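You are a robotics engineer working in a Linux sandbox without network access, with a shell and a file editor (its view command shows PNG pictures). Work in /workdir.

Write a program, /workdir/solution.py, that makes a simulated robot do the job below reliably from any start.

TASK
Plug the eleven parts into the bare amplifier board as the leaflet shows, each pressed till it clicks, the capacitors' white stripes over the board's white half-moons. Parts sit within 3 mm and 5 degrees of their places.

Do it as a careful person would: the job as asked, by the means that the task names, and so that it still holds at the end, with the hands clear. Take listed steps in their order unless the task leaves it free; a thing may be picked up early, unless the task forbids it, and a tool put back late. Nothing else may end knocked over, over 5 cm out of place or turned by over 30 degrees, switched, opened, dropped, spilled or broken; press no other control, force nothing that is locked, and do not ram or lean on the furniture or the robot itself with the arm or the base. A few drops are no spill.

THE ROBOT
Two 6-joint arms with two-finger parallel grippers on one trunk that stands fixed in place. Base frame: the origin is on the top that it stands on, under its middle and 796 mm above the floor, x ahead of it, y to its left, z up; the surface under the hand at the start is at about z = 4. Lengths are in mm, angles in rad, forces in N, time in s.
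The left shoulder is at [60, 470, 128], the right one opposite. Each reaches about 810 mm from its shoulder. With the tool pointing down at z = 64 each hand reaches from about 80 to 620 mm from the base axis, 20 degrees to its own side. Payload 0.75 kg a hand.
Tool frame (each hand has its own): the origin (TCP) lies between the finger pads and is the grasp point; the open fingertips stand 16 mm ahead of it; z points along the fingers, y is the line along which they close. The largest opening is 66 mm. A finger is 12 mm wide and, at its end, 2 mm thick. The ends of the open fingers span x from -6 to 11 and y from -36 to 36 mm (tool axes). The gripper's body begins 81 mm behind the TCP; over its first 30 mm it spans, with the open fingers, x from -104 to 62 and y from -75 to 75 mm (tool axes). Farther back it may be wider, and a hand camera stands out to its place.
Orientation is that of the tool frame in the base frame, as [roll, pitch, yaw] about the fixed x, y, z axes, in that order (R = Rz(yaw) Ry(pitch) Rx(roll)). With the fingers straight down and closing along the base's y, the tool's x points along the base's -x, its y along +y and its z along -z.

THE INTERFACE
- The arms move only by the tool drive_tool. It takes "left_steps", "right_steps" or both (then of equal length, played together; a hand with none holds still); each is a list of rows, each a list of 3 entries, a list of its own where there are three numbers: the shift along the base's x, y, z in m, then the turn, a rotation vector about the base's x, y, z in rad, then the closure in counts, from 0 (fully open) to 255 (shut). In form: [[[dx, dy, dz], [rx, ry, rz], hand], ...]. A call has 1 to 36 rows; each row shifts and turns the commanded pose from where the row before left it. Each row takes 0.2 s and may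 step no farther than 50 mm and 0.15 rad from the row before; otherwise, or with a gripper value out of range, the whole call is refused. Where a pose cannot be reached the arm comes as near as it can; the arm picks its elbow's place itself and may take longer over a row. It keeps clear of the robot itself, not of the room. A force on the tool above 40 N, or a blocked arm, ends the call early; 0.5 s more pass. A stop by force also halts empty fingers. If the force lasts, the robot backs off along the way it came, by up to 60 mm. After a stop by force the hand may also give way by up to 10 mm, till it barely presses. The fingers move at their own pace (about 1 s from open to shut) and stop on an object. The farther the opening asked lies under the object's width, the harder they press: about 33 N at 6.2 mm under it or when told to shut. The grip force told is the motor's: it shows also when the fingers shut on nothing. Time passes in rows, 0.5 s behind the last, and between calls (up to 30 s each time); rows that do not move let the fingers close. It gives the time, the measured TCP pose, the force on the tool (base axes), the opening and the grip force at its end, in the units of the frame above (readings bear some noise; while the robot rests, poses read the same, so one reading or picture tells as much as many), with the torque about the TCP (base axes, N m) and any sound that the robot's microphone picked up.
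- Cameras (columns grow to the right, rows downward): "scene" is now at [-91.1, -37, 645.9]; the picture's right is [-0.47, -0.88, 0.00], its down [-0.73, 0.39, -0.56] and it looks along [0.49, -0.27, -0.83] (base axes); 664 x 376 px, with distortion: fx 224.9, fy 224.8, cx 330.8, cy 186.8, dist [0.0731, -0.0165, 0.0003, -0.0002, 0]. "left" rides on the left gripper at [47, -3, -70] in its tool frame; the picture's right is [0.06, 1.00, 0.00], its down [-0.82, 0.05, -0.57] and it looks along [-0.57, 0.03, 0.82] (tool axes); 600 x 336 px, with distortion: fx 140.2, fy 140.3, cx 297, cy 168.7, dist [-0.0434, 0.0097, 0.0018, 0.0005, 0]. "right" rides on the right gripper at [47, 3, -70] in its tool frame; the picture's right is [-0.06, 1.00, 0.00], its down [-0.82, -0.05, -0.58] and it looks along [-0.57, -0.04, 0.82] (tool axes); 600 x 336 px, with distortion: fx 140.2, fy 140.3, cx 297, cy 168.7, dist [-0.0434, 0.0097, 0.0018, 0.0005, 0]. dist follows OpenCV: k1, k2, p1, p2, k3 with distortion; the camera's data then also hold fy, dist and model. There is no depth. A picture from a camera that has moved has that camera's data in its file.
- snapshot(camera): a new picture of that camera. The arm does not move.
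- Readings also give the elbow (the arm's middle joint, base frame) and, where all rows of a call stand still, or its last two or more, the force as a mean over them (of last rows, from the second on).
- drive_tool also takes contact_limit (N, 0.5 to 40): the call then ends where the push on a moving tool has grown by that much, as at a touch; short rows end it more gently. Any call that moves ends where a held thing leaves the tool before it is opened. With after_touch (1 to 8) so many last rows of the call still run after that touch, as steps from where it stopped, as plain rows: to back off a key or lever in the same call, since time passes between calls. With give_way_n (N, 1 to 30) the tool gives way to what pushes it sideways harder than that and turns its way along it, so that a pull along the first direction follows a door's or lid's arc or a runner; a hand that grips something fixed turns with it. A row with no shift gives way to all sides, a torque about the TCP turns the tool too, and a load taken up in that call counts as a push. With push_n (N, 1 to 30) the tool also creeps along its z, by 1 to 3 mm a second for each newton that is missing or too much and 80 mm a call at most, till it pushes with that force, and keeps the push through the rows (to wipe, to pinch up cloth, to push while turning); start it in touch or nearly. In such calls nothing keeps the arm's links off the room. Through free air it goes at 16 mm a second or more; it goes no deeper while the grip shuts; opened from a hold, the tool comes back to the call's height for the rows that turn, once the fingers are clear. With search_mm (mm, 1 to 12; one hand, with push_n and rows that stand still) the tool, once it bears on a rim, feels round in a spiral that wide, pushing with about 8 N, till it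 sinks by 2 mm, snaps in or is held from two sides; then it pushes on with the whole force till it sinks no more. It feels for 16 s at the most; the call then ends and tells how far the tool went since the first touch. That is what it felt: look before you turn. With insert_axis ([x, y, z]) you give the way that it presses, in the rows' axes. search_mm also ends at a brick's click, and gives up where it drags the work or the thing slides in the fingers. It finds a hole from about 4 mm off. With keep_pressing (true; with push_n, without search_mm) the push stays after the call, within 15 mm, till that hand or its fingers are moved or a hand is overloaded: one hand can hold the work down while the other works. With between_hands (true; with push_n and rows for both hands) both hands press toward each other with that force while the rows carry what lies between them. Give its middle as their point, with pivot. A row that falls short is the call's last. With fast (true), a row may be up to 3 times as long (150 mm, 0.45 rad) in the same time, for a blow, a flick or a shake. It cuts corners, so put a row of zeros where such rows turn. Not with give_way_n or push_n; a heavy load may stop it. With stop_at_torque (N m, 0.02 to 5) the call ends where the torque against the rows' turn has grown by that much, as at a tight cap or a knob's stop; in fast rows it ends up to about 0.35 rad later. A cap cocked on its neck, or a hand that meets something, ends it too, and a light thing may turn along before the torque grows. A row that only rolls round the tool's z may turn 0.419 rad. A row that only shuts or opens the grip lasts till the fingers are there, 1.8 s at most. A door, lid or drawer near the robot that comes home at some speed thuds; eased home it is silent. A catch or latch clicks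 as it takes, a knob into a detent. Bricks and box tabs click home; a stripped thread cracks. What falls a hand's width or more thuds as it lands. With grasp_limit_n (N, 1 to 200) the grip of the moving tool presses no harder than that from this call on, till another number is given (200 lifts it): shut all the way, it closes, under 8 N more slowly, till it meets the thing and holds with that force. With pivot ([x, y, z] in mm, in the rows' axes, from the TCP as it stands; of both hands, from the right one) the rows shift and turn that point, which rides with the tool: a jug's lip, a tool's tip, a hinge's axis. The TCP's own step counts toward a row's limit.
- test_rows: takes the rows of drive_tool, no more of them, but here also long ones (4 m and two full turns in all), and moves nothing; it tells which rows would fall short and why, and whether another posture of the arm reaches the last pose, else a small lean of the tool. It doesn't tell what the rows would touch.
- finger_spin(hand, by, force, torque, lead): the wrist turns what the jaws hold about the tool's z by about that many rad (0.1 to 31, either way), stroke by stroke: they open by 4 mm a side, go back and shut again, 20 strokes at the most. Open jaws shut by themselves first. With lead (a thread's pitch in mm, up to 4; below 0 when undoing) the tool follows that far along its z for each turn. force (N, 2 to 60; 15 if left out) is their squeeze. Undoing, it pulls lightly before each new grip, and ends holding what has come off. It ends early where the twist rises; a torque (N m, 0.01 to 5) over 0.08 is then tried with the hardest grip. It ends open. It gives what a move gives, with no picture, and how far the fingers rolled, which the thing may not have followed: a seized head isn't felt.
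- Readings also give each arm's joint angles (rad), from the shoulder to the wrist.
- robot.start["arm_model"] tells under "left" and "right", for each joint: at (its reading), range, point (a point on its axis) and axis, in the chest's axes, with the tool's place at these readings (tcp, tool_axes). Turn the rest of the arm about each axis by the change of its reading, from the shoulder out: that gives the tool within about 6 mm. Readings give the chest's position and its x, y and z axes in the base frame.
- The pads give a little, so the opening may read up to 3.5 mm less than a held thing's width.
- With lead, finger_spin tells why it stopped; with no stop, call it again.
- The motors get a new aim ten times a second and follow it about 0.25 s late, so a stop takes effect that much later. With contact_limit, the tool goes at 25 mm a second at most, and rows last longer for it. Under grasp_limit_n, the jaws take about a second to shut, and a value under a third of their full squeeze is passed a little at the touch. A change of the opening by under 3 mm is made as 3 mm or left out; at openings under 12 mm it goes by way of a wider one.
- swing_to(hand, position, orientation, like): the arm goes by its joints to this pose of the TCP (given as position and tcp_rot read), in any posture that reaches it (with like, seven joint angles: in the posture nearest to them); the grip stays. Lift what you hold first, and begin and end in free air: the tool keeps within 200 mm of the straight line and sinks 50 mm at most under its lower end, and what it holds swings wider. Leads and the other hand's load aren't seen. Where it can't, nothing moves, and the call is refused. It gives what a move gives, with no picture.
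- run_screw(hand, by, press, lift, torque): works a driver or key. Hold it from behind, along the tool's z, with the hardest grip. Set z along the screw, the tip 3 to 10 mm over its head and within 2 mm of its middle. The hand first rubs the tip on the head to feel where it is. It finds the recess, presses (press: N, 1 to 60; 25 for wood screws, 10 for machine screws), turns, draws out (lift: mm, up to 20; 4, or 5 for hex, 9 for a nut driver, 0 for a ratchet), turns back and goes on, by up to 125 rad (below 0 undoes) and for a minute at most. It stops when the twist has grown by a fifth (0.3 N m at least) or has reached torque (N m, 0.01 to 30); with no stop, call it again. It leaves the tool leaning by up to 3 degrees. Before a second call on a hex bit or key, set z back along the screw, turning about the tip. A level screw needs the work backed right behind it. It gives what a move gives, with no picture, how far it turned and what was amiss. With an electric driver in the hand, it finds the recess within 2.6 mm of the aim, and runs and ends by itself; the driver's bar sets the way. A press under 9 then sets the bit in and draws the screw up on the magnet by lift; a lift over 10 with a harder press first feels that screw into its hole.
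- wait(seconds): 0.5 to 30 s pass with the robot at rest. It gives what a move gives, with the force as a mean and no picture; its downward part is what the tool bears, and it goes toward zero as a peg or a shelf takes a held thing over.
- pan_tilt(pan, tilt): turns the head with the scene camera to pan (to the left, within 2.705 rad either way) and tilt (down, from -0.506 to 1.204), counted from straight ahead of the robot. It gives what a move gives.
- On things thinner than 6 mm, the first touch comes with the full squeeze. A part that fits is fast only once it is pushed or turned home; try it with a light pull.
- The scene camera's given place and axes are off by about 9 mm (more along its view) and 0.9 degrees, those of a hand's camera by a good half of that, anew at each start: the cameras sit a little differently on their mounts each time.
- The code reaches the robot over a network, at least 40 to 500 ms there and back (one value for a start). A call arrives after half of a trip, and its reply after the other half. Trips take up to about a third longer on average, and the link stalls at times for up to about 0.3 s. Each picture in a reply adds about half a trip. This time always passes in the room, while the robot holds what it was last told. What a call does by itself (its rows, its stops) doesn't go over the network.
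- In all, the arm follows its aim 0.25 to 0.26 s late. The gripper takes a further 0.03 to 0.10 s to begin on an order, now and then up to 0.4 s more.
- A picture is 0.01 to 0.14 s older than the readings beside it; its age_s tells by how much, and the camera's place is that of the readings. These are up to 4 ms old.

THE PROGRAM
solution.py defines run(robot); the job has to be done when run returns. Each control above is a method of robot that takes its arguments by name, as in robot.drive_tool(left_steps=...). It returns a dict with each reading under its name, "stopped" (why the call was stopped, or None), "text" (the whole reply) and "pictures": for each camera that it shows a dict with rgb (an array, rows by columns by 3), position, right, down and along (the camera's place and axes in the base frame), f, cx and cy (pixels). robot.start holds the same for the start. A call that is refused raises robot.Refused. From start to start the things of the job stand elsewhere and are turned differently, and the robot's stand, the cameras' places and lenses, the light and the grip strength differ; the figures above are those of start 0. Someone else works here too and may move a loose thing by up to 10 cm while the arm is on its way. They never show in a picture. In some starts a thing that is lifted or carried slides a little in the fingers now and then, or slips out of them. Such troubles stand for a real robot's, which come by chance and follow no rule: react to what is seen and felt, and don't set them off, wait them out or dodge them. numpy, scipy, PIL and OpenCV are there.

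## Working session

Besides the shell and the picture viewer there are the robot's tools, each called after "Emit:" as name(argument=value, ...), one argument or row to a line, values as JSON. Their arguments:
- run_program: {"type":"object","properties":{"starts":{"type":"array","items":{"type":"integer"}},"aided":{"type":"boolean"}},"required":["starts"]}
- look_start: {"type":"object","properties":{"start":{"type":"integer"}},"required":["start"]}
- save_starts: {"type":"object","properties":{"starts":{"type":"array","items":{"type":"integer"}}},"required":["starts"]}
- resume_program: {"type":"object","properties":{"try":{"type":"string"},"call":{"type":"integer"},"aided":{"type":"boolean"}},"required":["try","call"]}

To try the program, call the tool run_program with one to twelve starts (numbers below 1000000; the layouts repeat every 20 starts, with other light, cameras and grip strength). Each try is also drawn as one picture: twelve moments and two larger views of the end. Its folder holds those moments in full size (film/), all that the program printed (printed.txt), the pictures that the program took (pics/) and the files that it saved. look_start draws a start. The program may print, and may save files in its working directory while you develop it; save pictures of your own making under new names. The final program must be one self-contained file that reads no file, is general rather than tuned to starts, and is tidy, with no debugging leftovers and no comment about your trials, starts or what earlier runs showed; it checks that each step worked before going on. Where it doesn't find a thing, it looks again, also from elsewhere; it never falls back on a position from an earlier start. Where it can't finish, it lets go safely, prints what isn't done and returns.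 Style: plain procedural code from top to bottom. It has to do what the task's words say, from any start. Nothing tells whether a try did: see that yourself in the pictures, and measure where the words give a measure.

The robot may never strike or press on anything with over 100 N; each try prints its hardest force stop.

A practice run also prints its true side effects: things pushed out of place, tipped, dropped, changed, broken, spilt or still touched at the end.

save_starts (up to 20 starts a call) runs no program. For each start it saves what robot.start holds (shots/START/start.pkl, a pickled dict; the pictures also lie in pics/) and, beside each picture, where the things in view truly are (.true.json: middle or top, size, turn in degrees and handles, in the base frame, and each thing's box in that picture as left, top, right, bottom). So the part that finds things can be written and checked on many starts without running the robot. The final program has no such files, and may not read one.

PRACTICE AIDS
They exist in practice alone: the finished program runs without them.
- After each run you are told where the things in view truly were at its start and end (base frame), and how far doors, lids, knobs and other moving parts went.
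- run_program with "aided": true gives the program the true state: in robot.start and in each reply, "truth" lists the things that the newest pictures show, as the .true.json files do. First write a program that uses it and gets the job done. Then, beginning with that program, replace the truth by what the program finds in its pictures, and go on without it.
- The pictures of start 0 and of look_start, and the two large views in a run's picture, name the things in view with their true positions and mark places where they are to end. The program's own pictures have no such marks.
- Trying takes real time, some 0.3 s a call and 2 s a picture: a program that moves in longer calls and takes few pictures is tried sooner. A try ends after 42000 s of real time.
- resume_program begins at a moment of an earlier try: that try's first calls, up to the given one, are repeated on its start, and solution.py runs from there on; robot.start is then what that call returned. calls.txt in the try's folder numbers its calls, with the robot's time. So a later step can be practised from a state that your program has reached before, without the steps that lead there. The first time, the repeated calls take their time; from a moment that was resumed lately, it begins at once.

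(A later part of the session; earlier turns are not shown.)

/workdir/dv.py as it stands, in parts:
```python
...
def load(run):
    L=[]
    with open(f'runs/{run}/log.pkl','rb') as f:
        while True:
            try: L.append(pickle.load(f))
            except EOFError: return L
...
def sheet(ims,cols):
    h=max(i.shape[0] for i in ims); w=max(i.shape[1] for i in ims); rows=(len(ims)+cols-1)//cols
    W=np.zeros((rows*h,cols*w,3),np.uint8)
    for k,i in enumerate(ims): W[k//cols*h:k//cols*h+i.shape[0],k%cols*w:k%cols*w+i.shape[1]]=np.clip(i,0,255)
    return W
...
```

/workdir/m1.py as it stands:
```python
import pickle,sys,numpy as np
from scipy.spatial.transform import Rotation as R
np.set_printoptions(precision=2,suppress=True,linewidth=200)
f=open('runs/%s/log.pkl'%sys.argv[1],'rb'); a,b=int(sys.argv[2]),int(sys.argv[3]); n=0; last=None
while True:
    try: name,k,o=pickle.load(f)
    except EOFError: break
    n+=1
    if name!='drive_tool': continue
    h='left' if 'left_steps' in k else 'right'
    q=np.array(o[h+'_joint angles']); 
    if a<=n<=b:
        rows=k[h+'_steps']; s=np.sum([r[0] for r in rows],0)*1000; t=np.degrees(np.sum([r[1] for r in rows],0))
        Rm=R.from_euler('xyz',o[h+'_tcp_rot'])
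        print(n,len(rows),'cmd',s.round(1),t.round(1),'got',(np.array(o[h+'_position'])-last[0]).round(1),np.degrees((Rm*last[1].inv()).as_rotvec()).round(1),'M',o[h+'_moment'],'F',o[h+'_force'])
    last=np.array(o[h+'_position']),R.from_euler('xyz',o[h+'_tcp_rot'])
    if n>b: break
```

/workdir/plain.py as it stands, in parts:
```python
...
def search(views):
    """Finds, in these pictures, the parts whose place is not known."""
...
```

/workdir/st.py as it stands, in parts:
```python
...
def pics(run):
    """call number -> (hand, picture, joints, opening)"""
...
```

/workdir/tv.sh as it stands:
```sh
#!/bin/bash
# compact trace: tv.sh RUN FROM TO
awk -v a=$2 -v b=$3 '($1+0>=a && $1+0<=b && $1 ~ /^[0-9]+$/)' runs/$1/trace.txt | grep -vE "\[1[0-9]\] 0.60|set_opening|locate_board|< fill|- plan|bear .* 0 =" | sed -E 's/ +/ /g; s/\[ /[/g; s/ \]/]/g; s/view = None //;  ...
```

```bash
cd /workdir && python3 m1.py 013_start83 86 97; echo; python3 m1.py 013_start87 92 97; python3 m1.py 013_start87 123 128;  python3 m1.py 013_start87 148 152; echo; python3 m1.py 013_start81 91 94; echo; python3 m1.py 012_start62 320 327;  python3 m1.py 012_start62 466 472; echo; grep -n "relay\|film" runs/012_start62/trace.txt | grep "> pick" | cut -c1-50
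```

```text
86 13 cmd [-1.5  2.  -8.9] [ 0.2  0.2 -0.4] got [-0.2  0.5 -7.3] [ 0.3 -0.3 -0.2] M [-0.06, 0.1, 0.03] F [0.5, 0.9, 6.7]
87 3 cmd [-5.2 -4.  -9.4] [-1.1  1.4  0.3] got [ 0.   0.  -0.1] [-0.1 -0.   0. ] M [0.09, -0.22, 0.05] F [0.4, -0.5, 14.7]
89 16 cmd [1.5 4.1 9.1] [ 1.1 -1.4 -0.2] got [-3.1  0.   0.6] [0. 0. 0.] M [-0.07, 0.12, -0.02] F [0.0, -1.6, 4.9]
90 3 cmd [-4.6 -4.1 -8.5] [-1.2  1.3  0.2] got [ 0.  -0.3 -1.6] [-0.1  0.   0. ] M [-0.02, -0.2, 0.01] F [2.3, 0.8, 11.5]
91 2 cmd [-0.  -0.3 -1.6] [-0.1 -0.   0. ] got [ 0.   0.  -0.1] [-0.   0.  -0.1] M [-0.11, -0.07, 0.07] F [4.2, 2.8, 12.5]
92 16 cmd [ 4.4  4.2 10.1] [ 1.5 -1.5  2.8] got [-0.2 -0.7  1.9] [ 0.5 -0.2  2.7] M [0.05, -0.1, -0.09] F [-3.5, -2.8, 6.0]
93 3 cmd [-4.6 -4.9 -8.3] [-1.   1.3 -0.3] got [ 0.  -0.6 -1. ] [-0.1 -0.1 -0.1] M [-0.13, -0.09, 0.02] F [4.5, 3.6, 12.2]
94 2 cmd [-0.  -0.6 -1. ] [-0.1 -0.1 -0.1] got [ 0.   0.1 -0.1] [0. 0. 0.] M [-0.12, -0.08, 0.02] F [4.6, 3.3, 14.3]
95 16 cmd [5.  6.  9.3] [ 0.8 -0.9 -5.6] got [0.3 1.9 1.9] [-0.3  0.4 -5.6] M [-0.06, 0.09, 0.06] F [-0.1, -0.1, 5.9]
96 3 cmd [-4.6 -4.  -7.6] [-1.1  1.3 -0. ] got [-0.1 -0.3 -2.4] [-0.2 -0.   0.4] M [-0.05, -0.1, 0.09] F [2.7, 0.3, 12.5]
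97 2 cmd [-0.1 -0.3 -2.4] [-0.2 -0.   0.4] got [ 0.  -0.1 -0.3] [0.  0.  0.5] M [-0.11, -0.08, 0.12] F [2.1, 1.8, 15.1]

92 18 cmd [-0.4  4.7 10.2] [ 1.4 -1.2 -0.1] got [-3.8 -0.4  0.6] [ 0.2 -0.1 -0.2] M [-0.15, 0.05, 0.0] F [0.1, -0.4, 4.6]
93 3 cmd [-3.4 -5.1 -9.5] [-1.1  1.1 -0. ] got [ 0.1 -0.5 -1.5] [-0.1 -0.1 -0.2] M [-0.05, 0.02, -0.07] F [3.6, 2.8, 12.4]
94 2 cmd [ 0.1 -0.5 -1.5] [-0.1 -0.1 -0.2] got [ 0.1 -0.1 -1.3] [ 0.1 -0.1  0. ] M [-0.1, 0.06, -0.06] F [3.5, 3.9, 14.3]
95 18 cmd [ 3.2  5.3 11. ] [ 1.2 -1.   3.3] got [-0.2  0.1  3.2] [-0.  -0.   3.1] M [-0.22, 0.05, -0.05] F [-0.4, -1.0, 8.3]
96 3 cmd [-3.3 -5.3 -9.1] [-1.2  0.9 -0.2] got [-0.2 -0.5 -1.6] [ 0.1 -0.  -0.8] M [-0.04, 0.03, -0.17] F [3.7, 4.3, 14.8]
97 2 cmd [-0.2 -0.5 -1.6] [ 0.1 -0.1 -0.8] got [ 0.1 -0.1  0. ] [ 0.1  0.1 -0.4] M [-0.09, 0.0, -0.11] F [1.9, 2.8, 15.1]
123 18 cmd [-0.   5.5 10.4] [ 1.3 -1.2 -0.1] got [-4.6  0.8  0.7] [ 0.   0.2 -0.6] M [-0.22, 0.15, -0.12] F [-1.6, -0.7, 10.4]
124 3 cmd [-4.6 -4.8 -9.7] [-1.2  1.2 -0.5] got [-0.1 -0.2 -1.5] [ 0.1 -0.1 -0.6] M [-0.09, 0.04, -0.13] F [3.0, 2.6, 12.4]
125 3 cmd [-1.7 -1.8 -5.9] [-0.4  0.4 -0.6] got [ 0.4 -0.1 -1.9] [-0.  -0.2 -0.8] M [-0.06, -0.05, -0.09] F [2.7, 3.8, 17.1]
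126 2 cmd [-0.5 -1.  -4.1] [-0.3 -0.  -0.8] got [-0.1  0.1 -0.2] [ 0.   0.  -0.1] M [-0.06, -0.12, -0.08] F [1.7, 2.0, 20.7]
127 3 cmd [-2.2 -2.  -5.7] [-0.6  0.6 -0.1] got [ 0.   0.1 -4.7] [-0.  -0.2 -0.2] M [-0.07, 0.04, -0.07] F [5.4, 5.3, 21.9]
128 7 cmd [10.9 11.1 27.1] [ 3.4 -3.6 -0.1] got [ 0.   0.1 -0.1] [-0.1 -0.1 -0.3] M [-0.03, 0.2, -0.05] F [1.9, 3.2, -0.6]
148 16 cmd [0.1 6.1 9.5] [ 1.3 -1.3 -0.1] got [-4.2  1.6  1.4] [ 0.  -0.2 -0.2] M [-0.11, 0.12, 0.02] F [-1.1, -1.2, 5.8]
149 3 cmd [-4.3 -4.6 -8.1] [-1.3  1.1  0. ] got [-0.4  0.1 -2.2] [-0.1 -0.1  0.5] M [0.06, -0.18, 0.12] F [1.1, 0.3, 13.7]
150 3 cmd [-2.1 -1.4 -6.2] [-0.5  0.4  0.5] got [ 0.2 -0.6 -2.3] [-0.1 -0.1  0.3] M [-0.03, -0.1, 0.12] F [5.0, 2.8, 14.9]
151 2 cmd [-0.7 -1.4 -4.3] [-0.3  0.1  0.3] got [ 0.3 -0.7 -3.1] [-0.2  0.1  0.3] M [0.06, -0.01, 0.02] F [5.5, 3.6, 15.3]
152 6 cmd [ 9.5  7.5 20.9] [ 2.2 -2.7  0.3] got [ 0.   0.1 -0.4] [ 0.  -0.  -0.4] M [0.06, 0.07, -0.03] F [1.4, 2.0, -1.8]

91 18 cmd [-2.   5.8 12.1] [ 1.4 -1.2  0.3] got [-4.4  0.2 -0.4] [ 0.1 -0.1  0.3] M [0.05, -0.07, 0.0] F [0.1, -1.1, 3.8]
92 4 cmd [ -2.5  -5.7 -12.4] [-1.3  1.1 -0.1] got [-0.1  0.  -2.4] [-0.2  0.  -0.1] M [-0.08, 0.03, -0.05] F [2.6, 2.7, 12.1]
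93 2 cmd [-0.1 -0.  -2.4] [-0.2 -0.  -0.1] got [ 0.1 -0.3 -3.1] [0. 0. 0.] M [0.19, -0.21, 0.03] F [1.3, 1.3, 11.8]
94 6 cmd [ 6.8  7.1 48.9] [ 3.1 -2.8  0.1] got [-1.9 -1.   6.7] [-0.9  0.8 -0.2] M [0.16, -0.19, -0.02] F [2.7, 4.3, -14.0]

320 16 cmd [ -1.7   1.7 -13.5] [0.1 0.1 0.1] got [ 1.1 -0.4 -6.8] [ 0.6 -0.3 -0. ] M [-0.05, 0.06, 0.01] F [-0.3, -1.6, 12.9]
322 19 cmd [-5.  -0.2  0.1] [ 0.   0.  -0.3] got [-5.6 -1.6 -0.1] [-0.1  0.  -0.6] M [-0.35, 0.18, -0.02] F [-0.8, -1.1, 15.6]
323 5 cmd [ -6.6 -10.7 -20.4] [-2.6  2.3 -0.2] got [-0.9  0.2 -1.5] [0.  0.  0.1] M [-0.05, -0.21, 0.04] F [3.5, 4.3, 24.8]
324 2 cmd [0.9 2.1 4.8] [ 0.7 -0.6  0.1] got [ 0.  -0.1  0. ] [0. 0. 0.] M [-0.2, -0.09, 0.03] F [4.4, 5.5, 22.6]
325 3 cmd [-1.9 -2.1 -6.3] [-0.7  0.6 -0. ] got [-0.2  0.1 -1.1] [ 0.  -0.1  0.1] M [-0.1, -0.16, 0.04] F [3.7, 5.0, 24.4]
326 3 cmd [-2.2 -2.1 -7.3] [-0.6  0.5  0.1] got [-0.3  0.  -2.3] [ 0.1 -0.2 -0. ] M [-0.1, -0.07, -0.02] F [4.3, 5.0, 26.9]
327 3 cmd [-2.1 -1.9 -7.2] [-0.4  0.3 -0. ] got [ 0.2  0.  -5.4] [-0.   0.   0.2] M [0.07, -0.16, 0.03] F [4.7, 6.2, 25.6]
467 19 cmd [-4.  -0.3  0.6] [ 0.   0.  -0.5] got [-3.2 -1.  -0.1] [-0.2  0.2 -0.5] M [-0.29, 0.21, -0.03] F [-1.2, -3.0, 15.7]
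468 5 cmd [ -8.   -9.3 -18.1] [-2.6  2.4  0.1] got [-0.4 -0.2 -0.9] [ 0.1  0.1 -0.1] M [-0.17, -0.08, -0.01] F [4.8, 3.9, 25.0]
469 2 cmd [1.6 1.7 4.8] [ 0.7 -0.5 -0.1] got [-0.1  0.  -0.1] [ 0.1 -0.1 -0. ] M [-0.14, -0.03, -0.01] F [3.7, 3.8, 22.8]
470 3 cmd [-2.1 -2.  -5.8] [-0.5  0.5 -0. ] got [-0.3 -0.4 -0.9] [ 0.2 -0.2 -0. ] M [-0.05, -0.11, 0.0] F [3.1, 4.3, 24.3]
471 3 cmd [-2.4 -2.5 -6.5] [-0.5  0.4 -0. ] got [-0.4  0.3 -1.9] [ 0.1 -0.1 -0.1] M [-0.09, -0.18, 0.01] F [5.1, 4.9, 26.6]
472 3 cmd [-2.2 -1.5 -6.4] [-0.4  0.4 -0.1] got [-0.1  0.1 -3.6] [ 0.1 -0.1  0.1] M [0.03, -0.13, 0.03] F [4.7, 5.5, 26.8]

68:115  261.2   > pick relay@T[ 324.8 -282.7   15.
93:137  303.7   > pick relay@T[328.4 142.2  15.5]/
118:161  356.0   > pick film @T[327.8  92.3  15.5]
```

```bash
cd /workdir && for r in 012_start62 012_start65 012_start67 013_start92 013_start97; do echo $r; grep -A4 "> press_on_top tall" runs/$r/trace.txt | grep -E "press_on_top|track_board|lower miss" | sed -E 's/ +/ /g' | cut -c1-110; done; cat k1.py; cat dv.py | head -40
```

```text
012_start62
330 830.2 > press_on_top tall @T[392.1 -99.1 25.6]/0/0
334 835.9 - track_board view 12 = True [-0.1 0.1 -0.2] [0. 0. 0.1]
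336 842.2 lower miss [ 8.4 -1. 3.8] [4.6, 3.3, 14.7]
337 847.1 lower miss [ 6.3 -0.4 4.5] [4.1, 2.2, 16.4]
345 865.8 > press_on_top tall @T[392. -98.9 25.4]/0/0
349 869.3 - track_board view 12 = True [0.1 0. 0.2] [ 0. 0. -0.1]
351 875.4 lower miss [4.9 0.5 1.7] [3.2, 0.5, 13.7]
352 880.2 lower miss [2.8 0.3 1.5] [-0.9, -0.5, 12.2]
475 1182.8 > press_on_top tall @T[ 391.3 -137.2 25. ]/0/0
479 1187.8 - track_board view 12 = False [0. 0. 0.] [0. 0. 0.]
481 1193.9 lower miss [-0.1 1.6 -7.4] [0.5, 0.9, 2.5]
482 1198.5 lower miss [-1. -1.4 -7.4] [-0.2, 0.4, 2.4]
012_start65
393 810.2 > press_on_top tall @T[391.4 -89.3 26. ]/0/0
397 816.0 - track_board view 12 = True [-0. 0.1 -0.8] [0. 0. 0.1]
399 821.3 lower miss [-0. -0.4 -7.4] [-0.2, 0.3, 2.3]
400 823.0 < press_on_top = False 
012_start67
461 982.0 > press_on_top tall @T[ 392. -180.2 26. ]/0/0
465 986.3 - track_board view 12 = False [0. 0. 0.] [0. 0. 0.]
467 991.3 lower miss [-1. 3.2 -6.3] [0.8, 2.2, 3.1]
468 995.5 lower miss [-2.3 2.4 -6.7] [-0.8, 0.4, 2.8]
013_start92
121 235.0 > press_on_top tall @T[391.9 -91.2 25.9]/0/0
125 240.1 - track_board view 12 = True [ 0. 0.1 -0.2] [ 0. 0. -0.]
127 245.1 lower miss [-0.5 -0.5 -0.3] [-0.6, -1.0, 1.6]
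013_start97
113 260.7 > press_on_top tall @T[ 397.6 -145.2 28.5]/0/-1
117 266.8 - track_board view 12 = True [-1.7 0.3 -3.1] [0. 0. 0.8]
119 272.4 lower miss [ 0.3 -0.9 0.5] [1.1, 0.2, 1.6]
124 280.7 < press_on_top = False 
import sys
from st import *
# k1.py run n1 n2 ... : in-hand crops with the model after measure_grip at these calls
def crops(run,ns):
    P=pics(run); St=states(run); out=[]; newrun()
    for n in ns:
        k=next(i for i,s in enumerate(St) if s[0]=='measure_grip' and s[1]>=n); enter(St[k]); n=St[k][1]
        v=view(P,n); h=v['hand']; S.measure_grip(h,v); part=S.ARM[h]['held']; f=part['shape']
        pc=S.patch(dict(v,camera=S.ARM[h]['eye']),S.apply(part['in hand'],f['middle']),np.linalg.norm(f['size'])/2+8)
        im,o=model(pc,f,part['in hand']); t=np.vstack([cv2.resize(im,(300,300)),cv2.resize(o,(300,300))]); cv2.putText(t,f'{run[9:]}:{n}',(3,15),0,.5,(255,0,0),1); out.append(t)
    return out
if __name__=='__main__':
    out=[]
    for a in sys.argv[1:]:
        r,ns=a.split(':'); out+=crops(r,[int(x) for x in ns.split(',')])
    cv2.imwrite('k1.png',np.hstack(out)[...,::-1])
import pickle, numpy as np, cv2
from scipy.spatial.transform import Rotation as Rot
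np.set_printoptions(precision=2,suppress=True,linewidth=200)
def load(run):
    L=[]
    with open(f'runs/{run}/log.pkl','rb') as f:
        while True:
            try: L.append(pickle.load(f))
            except EOFError: return L
def shots(L):
    out=[];last=None
    for i,(n,k,o) in enumerate(L):
        if 'left_position' in o: last=o
        if n=='snapshot':
            c=k['camera']; out.append(dict(i=i,hand=c,pic=o['pictures'][c],read=last))
    return out
def save(name,img,s=1):
    if s!=1: img=cv2.resize(img,None,fx=s,fy=s,interpolation=cv2.INTER_CUBIC)
    cv2.imwrite(f'v/{name}.png',np.clip(img,0,255).astype(np.uint8)[...,::-1] if img.ndim==3 else np.clip(img,0,255).astype(np.uint8))
def sheet(ims,cols):
    h=max(i.shape[0] for i in ims); w=max(i.shape[1] for i in ims); rows=(len(ims)+cols-1)//cols
    W=np.zeros((rows*h,cols*w,3),np.uint8)
    for k,i in enumerate(ims): W[k//cols*h:k//cols*h+i.shape[0],k%cols*w:k%cols*w+i.shape[1]]=np.clip(i,0,255)
    return W
def camT(pic):
    T=np.eye(4); T[:3,:3]=Rot.from_matrix(np.c_[pic['right'],pic['down'],pic['along']]).as_matrix(); T[:3,3]=pic['position']; return T
def toolT(r,h):
    T=np.eye(4); T[:3,:3]=Rot.from_euler('xyz',r[h+'_tcp_rot']).as_matrix(); T[:3,3]=r[h+'_position']; return T
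def proj(pic,T,P):
    Q=(P-T[:3,3])@T[:3,:3]; z=np.maximum(Q[...,2],1e-3); x=Q[...,0]/z; y=Q[...,1]/z
    k1,k2,p1,p2,k3=pic['dist']; r2=np.minimum(x*x+y*y,12); s=1+r2*(k1+r2*(k2+r2*k3))
    return np.stack([pic['f']*(x*s+2*p1*x*y+p2*(r2+2*x*x))+pic['cx'],pic['fy']*(y*s+p1*(r2+2*y*y)+2*p2*x*y)+pic['cy']],-1)
def ortho(pic,T,x0,x1,y0,y1,z,res):
    X,Y=np.meshgrid(np.arange(x1,x0,-res),np.arange(y1,y0,-res),indexing='ij')
    uv=proj(pic,T,np.stack([X,Y,X*0+z],-1)).astype(np.float32)
    return cv2.remap(pic['rgb'],uv[...,0],uv[...,1],cv2.INTER_CUBIC)
def se3(v):
    T=np.eye(4); T[:3,:3]=Rot.from_rotvec(v[3:6]).as_matrix(); T[:3,3]=v[:3]; return T
def v6(T): return np.r_[T[:3,3],Rot.from_matrix(T[:3,:3]).as_rotvec()]
```

```bash
cd /workdir && cat > k4.py <<'EOF'
import sys
from st import *
# k4.py run:n,n ... : raw centre crops of the hand pictures at or before these calls
out=[]
for a in sys.argv[1:]:
    r,ns=a.split(':'); P=pics(r)
    for n in ns.split(','):
        n=max(k for k in P if k<=int(n)); im=P[n]['rgb'][70:250,200:400]
        t=cv2.resize(im,None,fx=1.6,fy=1.6,interpolation=cv2.INTER_CUBIC); cv2.putText(t,f'{r[9:]}:{n}',(3,15),0,.5,(255,0,0),1); out.append(t)
cv2.imwrite('k4.png',sheet(out,4)[...,::-1])
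EOF
python3 k4.py 012_start62:321,334,466,479 012_start65:392,397 012_start67:460,465 013_start92:103,125 013_start97:102,117
```

```text
(no output)
```

View /workdir/k4.png

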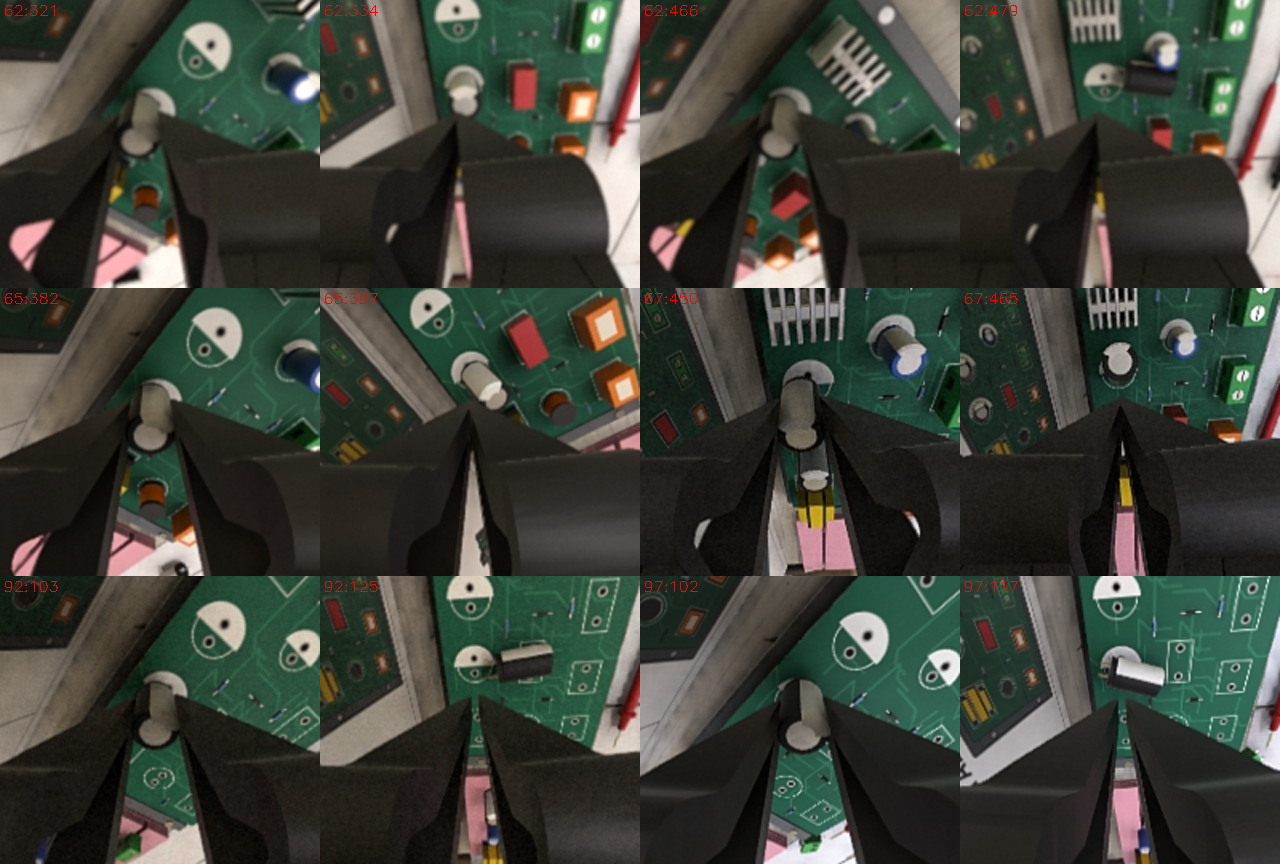

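```bash
cd /workdir && cat > m2.py <<'EOF'
import pickle,sys,re,numpy as np
from scipy.spatial.transform import Rotation as R
np.set_printoptions(precision=1,suppress=True,linewidth=200)
for run in sys.argv[1:]:
    f=open('runs/%s/log.pkl'%run,'rb'); L={}; n=0
    while True:
        try: name,k,o=pickle.load(f)
        except EOFError: break
        n+=1
        if name=='drive_tool':
            h='left' if 'left_steps' in k else 'right'
            L[n]=np.array(o[h+'_position']),R.from_euler('xyz',o[h+'_tcp_rot']),o[h+'_moment'],o[h+'_force']
    kind=None
    for line in open('runs/%s/trace.txt'%run):
        if '> pick' in line: kind=line.split()[4][:5].strip('@')
        if '- poke' in line and 'board' in line:
            pn=int(line.split()[0]); z=float(re.search(r' z ([-0-9.]+)',line)[1]); land=re.search(r'= \[([^]]*)\]',line)[1]; steps=[]
        elif '- poke' in line: pn=None
        if '- bear' in line and 'pn' in dir() and pn: steps.append(int(line.split()[0]))
        if '> press_on_top' in line: pn=None
        if 'snap' in line and pn and kind in('relay','film','tall','blue','choke'):
            sn=int(line.split()[0]); a,b=L[pn],L[sn]
            print(run[9:],kind.ljust(5),'z %.1f'%z,'land',np.array(land.split()[:2],float),'Mz %.2f'%a[2][2],'n',sn-pn,'moved',b[0]-a[0],'yaw %.1f'%np.degrees((b[1]*a[1].inv()).as_rotvec()[2]),'Mz',[L[i][2][2] for i in range(pn+1,sn+1)],'Fz',[int(L[i][3][2]) for i in range(pn,sn+1)]); pn=None
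EOF
python3 m2.py 012_start{72,62,77,68,73,61,65,60,67,63} | sort -k2,2 -s | sed -E 's/ +/ /g'
```

```text
72 blue z 4.9 land [-0.1 -1. ] Mz -0.05 n 4 moved [-0.2 -1.3 -6.5] yaw 1.5 Mz [0.03, 0.0, 0.01, -0.07] Fz [11, 22, 19, 23, 23]
62 blue z 4.5 land [-0. -0.3] Mz -0.01 n 1 moved [-0.2 -0.6 -4.7] yaw 0.4 Mz [0.02] Fz [11, 19]
77 blue z 4.7 land [-0.6 0.4] Mz -0.05 n 1 moved [-0.4 -0.7 -4.7] yaw 0.3 Mz [-0.01] Fz [12, 19]
68 blue z 3.4 land [-0.5 -0.7] Mz -0.05 n 3 moved [-0.5 0.1 -5.1] yaw 1.8 Mz [-0.03, -0.08, -0.08] Fz [12, 18, 20, 22]
61 blue z 4.7 land [0.5 0.7] Mz 0.08 n 5 moved [-0.4 -2.7 -5.9] yaw -2.3 Mz [-0.09, 0.06, -0.03, 0.11, 0.03] Fz [13, 20, 20, 20, 25, 28]
65 blue z 4.9 land [0.3 0.1] Mz 0.07 n 5 moved [-0.5 -0.5 -5.1] yaw -3.5 Mz [-0.02, -0.04, 0.1, 0.13, 0.08] Fz [10, 18, 17, 20, 24, 26]
60 blue z 4.5 land [-0. -0.2] Mz 0.07 n 4 moved [ 0.4 -0.9 -5.2] yaw -2.6 Mz [-0.01, -0.03, -0.01, 0.1] Fz [11, 19, 17, 20, 23]
67 blue z 4.6 land [0.2 0.5] Mz 0.08 n 1 moved [-0.2 -0.6 -5.1] yaw 0.8 Mz [0.0] Fz [12, 17]
63 blue z 4.1 land [1. 0.1] Mz 0.15 n 3 moved [-0.5 -0.7 -5.3] yaw -0.1 Mz [0.07, 0.03, 0.05] Fz [15, 20, 20, 21]
72 choke z 1.0 land [-0.4 -0.6] Mz 0.01 n 1 moved [ 0. -0.6 -1. ] yaw -0.1 Mz [-0.02] Fz [9, 20]
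62 choke z 1.2 land [0.2 0.9] Mz 0.04 n 1 moved [-0.1 -0.4 -1.2] yaw 0.0 Mz [0.0] Fz [8, 20]
77 choke z 0.8 land [ 0. -0.2] Mz 0.05 n 1 moved [-0.2 -0.2 -0.9] yaw 0.0 Mz [-0.03] Fz [9, 20]
73 choke z 4.9 land [-0.4 -0.2] Mz -0.03 n 1 moved [-0.7 -0.2 -6.7] yaw -0.3 Mz [-0.07] Fz [14, 17]
61 choke z 4.9 land [ 0.1 -0.1] Mz -0.03 n 1 moved [-0.1 0.3 -7.2] yaw -0.3 Mz [-0.05] Fz [15, 18]
60 choke z 1.2 land [-0.1 -0.1] Mz 0.01 n 1 moved [ 0.1 -0.1 -1.3] yaw 0.1 Mz [0.0] Fz [7, 21]
67 choke z 5.1 land [0.4 0.5] Mz -0.02 n 2 moved [-0.5 -1. -7.3] yaw -0.5 Mz [-0.08, -0.03] Fz [15, 22, 14]
63 choke z 1.2 land [-0.1 0.2] Mz 0.05 n 1 moved [ 0.3 -0.3 -1.2] yaw -0.1 Mz [0.06] Fz [7, 18]
72 film z 4.2 land [0. 0.6] Mz 0.06 n 3 moved [-0.3 -1. -4.7] yaw -0.1 Mz [0.03, 0.05, 0.08] Fz [11, 20, 19, 25]
62 film z 5.0 land [-0.2 0.2] Mz 0.02 n 4 moved [ 0. -1. -5.] yaw 0.2 Mz [0.06, 0.03, 0.04, 0.07] Fz [12, 22, 20, 22, 29]
77 film z 3.5 land [ 0.1 -0. ] Mz 0.10 n 2 moved [-0.3 -0.6 -3.8] yaw -0.1 Mz [0.02, 0.1] Fz [10, 14, 26]
68 film z 4.6 land [0.5 0.1] Mz -0.04 n 2 moved [-0.3 -0.6 -4.8] yaw -0.0 Mz [0.0, 0.01] Fz [13, 17, 22]
73 film z 3.3 land [0.1 0.2] Mz -0.02 n 1 moved [-0.1 -1. -3.5] yaw 0.1 Mz [0.02] Fz [10, 18]
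61 film z 4.2 land [ 0.1 -0.4] Mz 0.11 n 3 moved [-0.1 -0.3 -4.9] yaw -0.0 Mz [0.09, 0.08, 0.12] Fz [10, 20, 19, 24]
65 film z 4.0 land [ 0.1 -0.2] Mz 0.04 n 1 moved [ 0.1 0. -4.6] yaw -0.1 Mz [0.1] Fz [11, 24]
60 film z 5.3 land [-0.5 0.4] Mz -0.01 n 4 moved [ 0.3 -0.6 -5.4] yaw -0.2 Mz [0.01, 0.03, 0.0, 0.03] Fz [9, 22, 22, 27, 31]
67 film z 4.9 land [ 0.3 -0.1] Mz -0.01 n 3 moved [-0.3 -0.6 -4.9] yaw 0.2 Mz [0.04, -0.02, 0.02] Fz [9, 23, 23, 25]
63 film z 4.5 land [-0.1 0.7] Mz 0.02 n 3 moved [-0.1 -1.1 -4.5] yaw 0.1 Mz [0.04, 0.05, 0.06] Fz [18, 21, 22, 19]
72 relay z 5.0 land [0.4 0.7] Mz 0.04 n 2 moved [ 0.1 -0.9 -4.6] yaw 0.3 Mz [-0.01, 0.01] Fz [15, 20, 18]
72 relay z 5.3 land [ 0.3 -0. ] Mz -0.01 n 1 moved [-0.3 0.3 -5.2] yaw -0.0 Mz [0.0] Fz [8, 23]
62 relay z 5.1 land [0.1 0.5] Mz 0.02 n 3 moved [-0.2 -0.3 -4.8] yaw -0.0 Mz [-0.01, 0.03, -0.01] Fz [12, 26, 21, 26]
62 relay z 4.6 land [-0.3 0. ] Mz -0.02 n 3 moved [ 0.1 0.5 -5.1] yaw 0.0 Mz [-0.02, 0.01, -0.01] Fz [9, 20, 23, 28]
77 relay z 5.0 land [-0.4 0.5] Mz 0.00 n 4 moved [ 0. -0.6 -4.4] yaw 0.1 Mz [-0.02, -0.02, -0.04, 0.01] Fz [14, 22, 22, 23, 32]
77 relay z 4.6 land [ 0.2 -0.5] Mz -0.05 n 2 moved [ 0. -0.5 -4.5] yaw 0.1 Mz [-0.04, -0.06] Fz [14, 21, 21]
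68 relay z 4.3 land [0.1 0.6] Mz -0.05 n 3 moved [ 0. -0.3 -4.4] yaw -0.1 Mz [0.0, -0.05, 0.03] Fz [12, 22, 23, 23]
68 relay z 4.0 land [-0.2 0.1] Mz 0.06 n 4 moved [ 0.1 -0.4 -4.6] yaw 0.1 Mz [-0.01, -0.03, -0.04, 0.06] Fz [14, 22, 21, 23, 27]
73 relay z 4.5 land [-0.2 0.1] Mz 0.08 n 1 moved [ 0. -0.6 -4.6] yaw 0.0 Mz [0.05] Fz [11, 21]
73 relay z 4.4 land [-0.3 0.2] Mz 0.08 n 3 moved [-0.1 -0.8 -4.2] yaw -0.2 Mz [0.05, 0.09, 0.05] Fz [13, 20, 20, 22]
61 relay z 4.4 land [ 0.2 -0.3] Mz 0.07 n 1 moved [ 0.1 -0.2 -4.3] yaw 0.3 Mz [-0.01] Fz [14, 19]
61 relay z 4.4 land [-0.1 -0.6] Mz -0.06 n 1 moved [ 0.3 1. -4.2] yaw -0.1 Mz [-0.01] Fz [10, 21]
65 relay z 4.4 land [-0.2 0.7] Mz -0.05 n 1 moved [ 0.1 -0.8 -4.6] yaw 0.1 Mz [-0.01] Fz [14, 24]
65 relay z 4.1 land [ 0.1 -0.4] Mz 0.01 n 1 moved [ 0.1 0.2 -4.4] yaw 0.0 Mz [-0.08] Fz [5, 26]
60 relay z 4.7 land [0.1 0.7] Mz -0.01 n 3 moved [ 0.3 -0.9 -4.7] yaw -0.1 Mz [0.0, 0.0, -0.06] Fz [14, 25, 22, 25]
60 relay z 5.4 land [0.4 0.2] Mz 0.16 n 1 moved [-0.9 0.1 -4.4] yaw -0.3 Mz [0.13] Fz [6, 21]
67 relay z 5.1 land [-0.1 0.8] Mz 0.04 n 4 moved [-0.3 -0.8 -4.9] yaw 0.3 Mz [-0.02, -0.03, -0.01, 0.0] Fz [15, 21, 22, 26, 31]
67 relay z 3.9 land [-0.4 0.8] Mz 0.07 n 2 moved [ 0. -0.6 -2.8] yaw -0.1 Mz [0.06, 0.09] Fz [13, 18, 19]
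63 relay z 4.7 land [-0.4 0.1] Mz 0.07 n 3 moved [ 0.1 -0.3 -3.4] yaw -0.0 Mz [0.06, 0.04, 0.03] Fz [15, 23, 24, 21]
63 relay z 3.5 land [-0.1 0.2] Mz 0.08 n 3 moved [ 0.2 -0.8 -3.9] yaw 0.1 Mz [0.13, 0.07, 0.07] Fz [16, 18, 23, 28]
72 tall z 4.2 land [0.1 0.5] Mz -0.06 n 1 moved [-0.5 -1. -5.8] yaw -0.1 Mz [-0.07] Fz [13, 18]
72 tall z 5.1 land [0.6 0.7] Mz 0.04 n 1 moved [ 0.1 -1.3 -5.4] yaw 0.3 Mz [0.07] Fz [13, 18]
77 tall z 4.4 land [-0.5 0.8] Mz -0.03 n 5 moved [ 0.1 -1.7 -10.6] yaw -0.1 Mz [-0.02, -0.04, -0.05, -0.11, -0.03] Fz [13, 22, 20, 24, 26, 25]
77 tall z 4.7 land [-1.1 1.5] Mz -0.21 n 1 moved [-0.4 -1. -5.3] yaw -0.6 Mz [-0.13] Fz [15, 17]
68 tall z 4.1 land [0.6 0.2] Mz 0.05 n 2 moved [-0.5 -1. -4.7] yaw 0.2 Mz [0.04, 0.03] Fz [13, 21, 19]
68 tall z 4.8 land [0.2 0.4] Mz 0.02 n 3 moved [-0.4 -0.7 -5.2] yaw 0.3 Mz [0.07, 0.07, 0.04] Fz [17, 22, 22, 23]
73 tall z 3.2 land [-0.1 -0.1] Mz -0.04 n 1 moved [ 0. -0.7 -4.2] yaw -0.2 Mz [0.01] Fz [7, 15]
73 tall z 5.4 land [-0. 0.3] Mz 0.00 n 4 moved [-1.5 0.3 -9.3] yaw -1.6 Mz [-0.08, -0.09, -0.09, -0.03] Fz [17, 22, 18, 23, 25]
61 tall z 3.5 land [-1.1 0.6] Mz 0.01 n 1 moved [ 0.2 -0.3 -3.8] yaw -0.1 Mz [0.02] Fz [9, 15]
61 tall z 4.9 land [0.5 1.5] Mz 0.11 n 1 moved [-0.7 -2.5 -6.5] yaw 0.7 Mz [0.11] Fz [12, 21]
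65 tall z 4.4 land [0. 1.2] Mz -0.10 n 1 moved [ 0. -1.1 -5.6] yaw -0.4 Mz [-0.12] Fz [12, 22]
60 tall z 4.8 land [ 0.4 -0.4] Mz -0.02 n 3 moved [-0.3 -0.7 -5.8] yaw -0.3 Mz [-0.04, -0.03, 0.0] Fz [8, 19, 17, 23]
60 tall z 5.0 land [0.8 0.9] Mz 0.12 n 1 moved [-0.3 -1.5 -5.7] yaw 0.4 Mz [0.11] Fz [14, 19]
67 tall z 4.0 land [-0.3 0.6] Mz 0.02 n 1 moved [ 0.1 -0.6 -5.2] yaw 0.1 Mz [0.06] Fz [9, 20]
```

```bash
cd /workdir && ./tv.sh 012_start61 186 210 | cut -c1-140;  ./tv.sh 012_start67 243 268 | cut -c1-140; grep -n "choke" -A6 src/40_shapes.py | head -40; ls runs/012_start61
```

```text
186 375.9 < put = True 
186 375.9 > fill 5
186 375.9 > pick choke@T[386.8 -312.5 15.6]/0/-3 right T[3.1 -1.3 21.5]/180/157 16.00
190 383.2 - refit choke@T[386.5 -312.5 15.6]/0/-3 [view] = True [-0.3 0.1 0.] [0 0 -0.] g3.97 m0.13 n397
192 384.8 - refit choke@T[386.6 -312.5 15.6]/0/-3 [view] = True [0.1 0 0.] [0 0 0.] g3.87 m0.14 n510
193 388.1 lower miss [0.1 -0.2 0.1] [0.8, 0.6, 1.9]
195 390.9 < pick = True 
196 390.9 - measure_grip right [0.1 0 -0.] [0 0 0.] op 15.8 g3.22 m0.18 n605 g3.15 m0.28 n604
196 390.9 > put right boardT[362.2 -52.4 25.3]/0/0
198 396.2 - measure_grip right [-0.1 0 -0.] [0 0 0.] op 14.6 g2.04 m0.14 n557 g2.01 m0.14 n558
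198 396.2 - track_board view 12 = False [0 0 0.] [0 0 0.]
200 398.7 - track_board view 110 = True [0 0 -0.7] [0 0 0.]
204 406.9 - poke right [4.20 0 0] = [4.02 0.34 -0.] z 6.5 F [-0.4, -1.7, 16.6] 
205 406.9 - measure_grip right [-0.1 0 0.] [0 0 0.] op 14.6 g1.67 m0.13 n552 g1.67 m0.13 n553
205 406.9 - track_board view 3 = False [0 0 0.] [0 0 0.]
206 411.7 - poke right [0.06 -0.15 -0.] = [0.1 -0.07 -0.01] z 4.9 F [-0.7, -0.6, 15.3] 
207 413.5 !! right snap None 
207 413.5 - bear right [2.93 -0.02 21.13] 21 = True moved [-0.2 0.2 -7.2] F [3.5, 5.0, 18.6]
210 418.7 < put = True 
210 418.7 > fill 6
243 497.1 < put = True 
243 497.1 > fill 5
243 497.1 > pick choke@T[385.5 -344.5 16.1]/0/6 right T[3.1 -1.3 21.5]/180/157 16.00
247 503.9 - refit choke@T[385.5 -344.3 16.1]/0/6 [view] = True [0 0.2 -0.] [0 0 -0.] g3.91 m0.21 n374
249 505.5 - refit choke@T[385.4 -344.4 16.1]/0/6 [view] = True [-0.2 -0.1 -0.] [0 0 0.] g3.81 m0.21 n474
250 508.9 lower miss [-0.8 0 -0.] [1.0, -0.8, 1.4]
252 511.5 < pick = True 
253 511.5 - measure_grip right [-0.3 -0.1 0.] [0 0 -0.] op 14.4 g2.80 m0.12 n513 g2.89 m0.11 n513
253 511.5 > put right boardT[355.3 -94.5 25.3]/0/0
255 516.6 - measure_grip right [0.1 0.1 -0.] [0 0 -0.] op 14.4 g1.99 m0.14 n513 g1.97 m0.14 n512
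255 516.6 - track_board view 12 = False [0 0 0.] [0 0 0.]
257 519.1 - track_board view 110 = True [0.2 0.4 -0.4] [0 0 0.1]
261 527.4 - poke right [4.20 0 0] = [4.16 0.31 -0.] z 6.0 F [-2.2, -3.1, 15.2] 
262 527.4 - measure_grip right [0 0 -0.] [0 0 -0.] op 14.4 g1.64 m0.13 n513 g1.65 m0.13 n513
262 527.4 - track_board view 3 = False [0 0 0.] [0 0 0.]
263 532.1 - poke right [-0.02 -0.13 -0.] = [0.36 0.54 -0.01] z 5.1 F [-2.3, -2.0, 15.8] 
264 533.8 - bear right [2.77 0 20.53] 21 = True moved [-0.3 -0.4 -1.9] F [0.3, 1.4, 22.4]
265 534.8 !! right snap None 
265 534.8 - bear right [2.77 0 20.53] 16 = True moved [-0.2 -0.7 -5.4] F [1.9, 3.0, 14.9]
268 539.8 < put = True 
268 539.8 > fill 6
60:    shape('choke', (16, 16, 19), 'copper',
61-          [rod('black', 15.6, 0, 2.6), rod('copper', 15, 2.6, 15.6), rod('black', 15.6, 15.6, 19)]),
62-    shape('blue capacitor', (13, 13, 22), 'blue', can('blue', 13.1, 21.7)),
63-    shape('tall capacitor', (18, 18, 31), 'black', can('black', 17.7, 31)),
64-    shape('cooler', (22, 17, 28), 'metal', [block('black', 20.4, 16, 0, 27), block('white', 20.4, 3.4, 0, 28)]
65-          + [block('white', 1.6, 17, 0, 28, x) for x in np.linspace(-10.2, 10.2, 6)]),
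66-    shape('transformer', (24, 30, 24), 'yellow',
calls.txt
film
film.png
log.pkl
pics
printed.txt
solution.py
states.pkl
trace.txt
```

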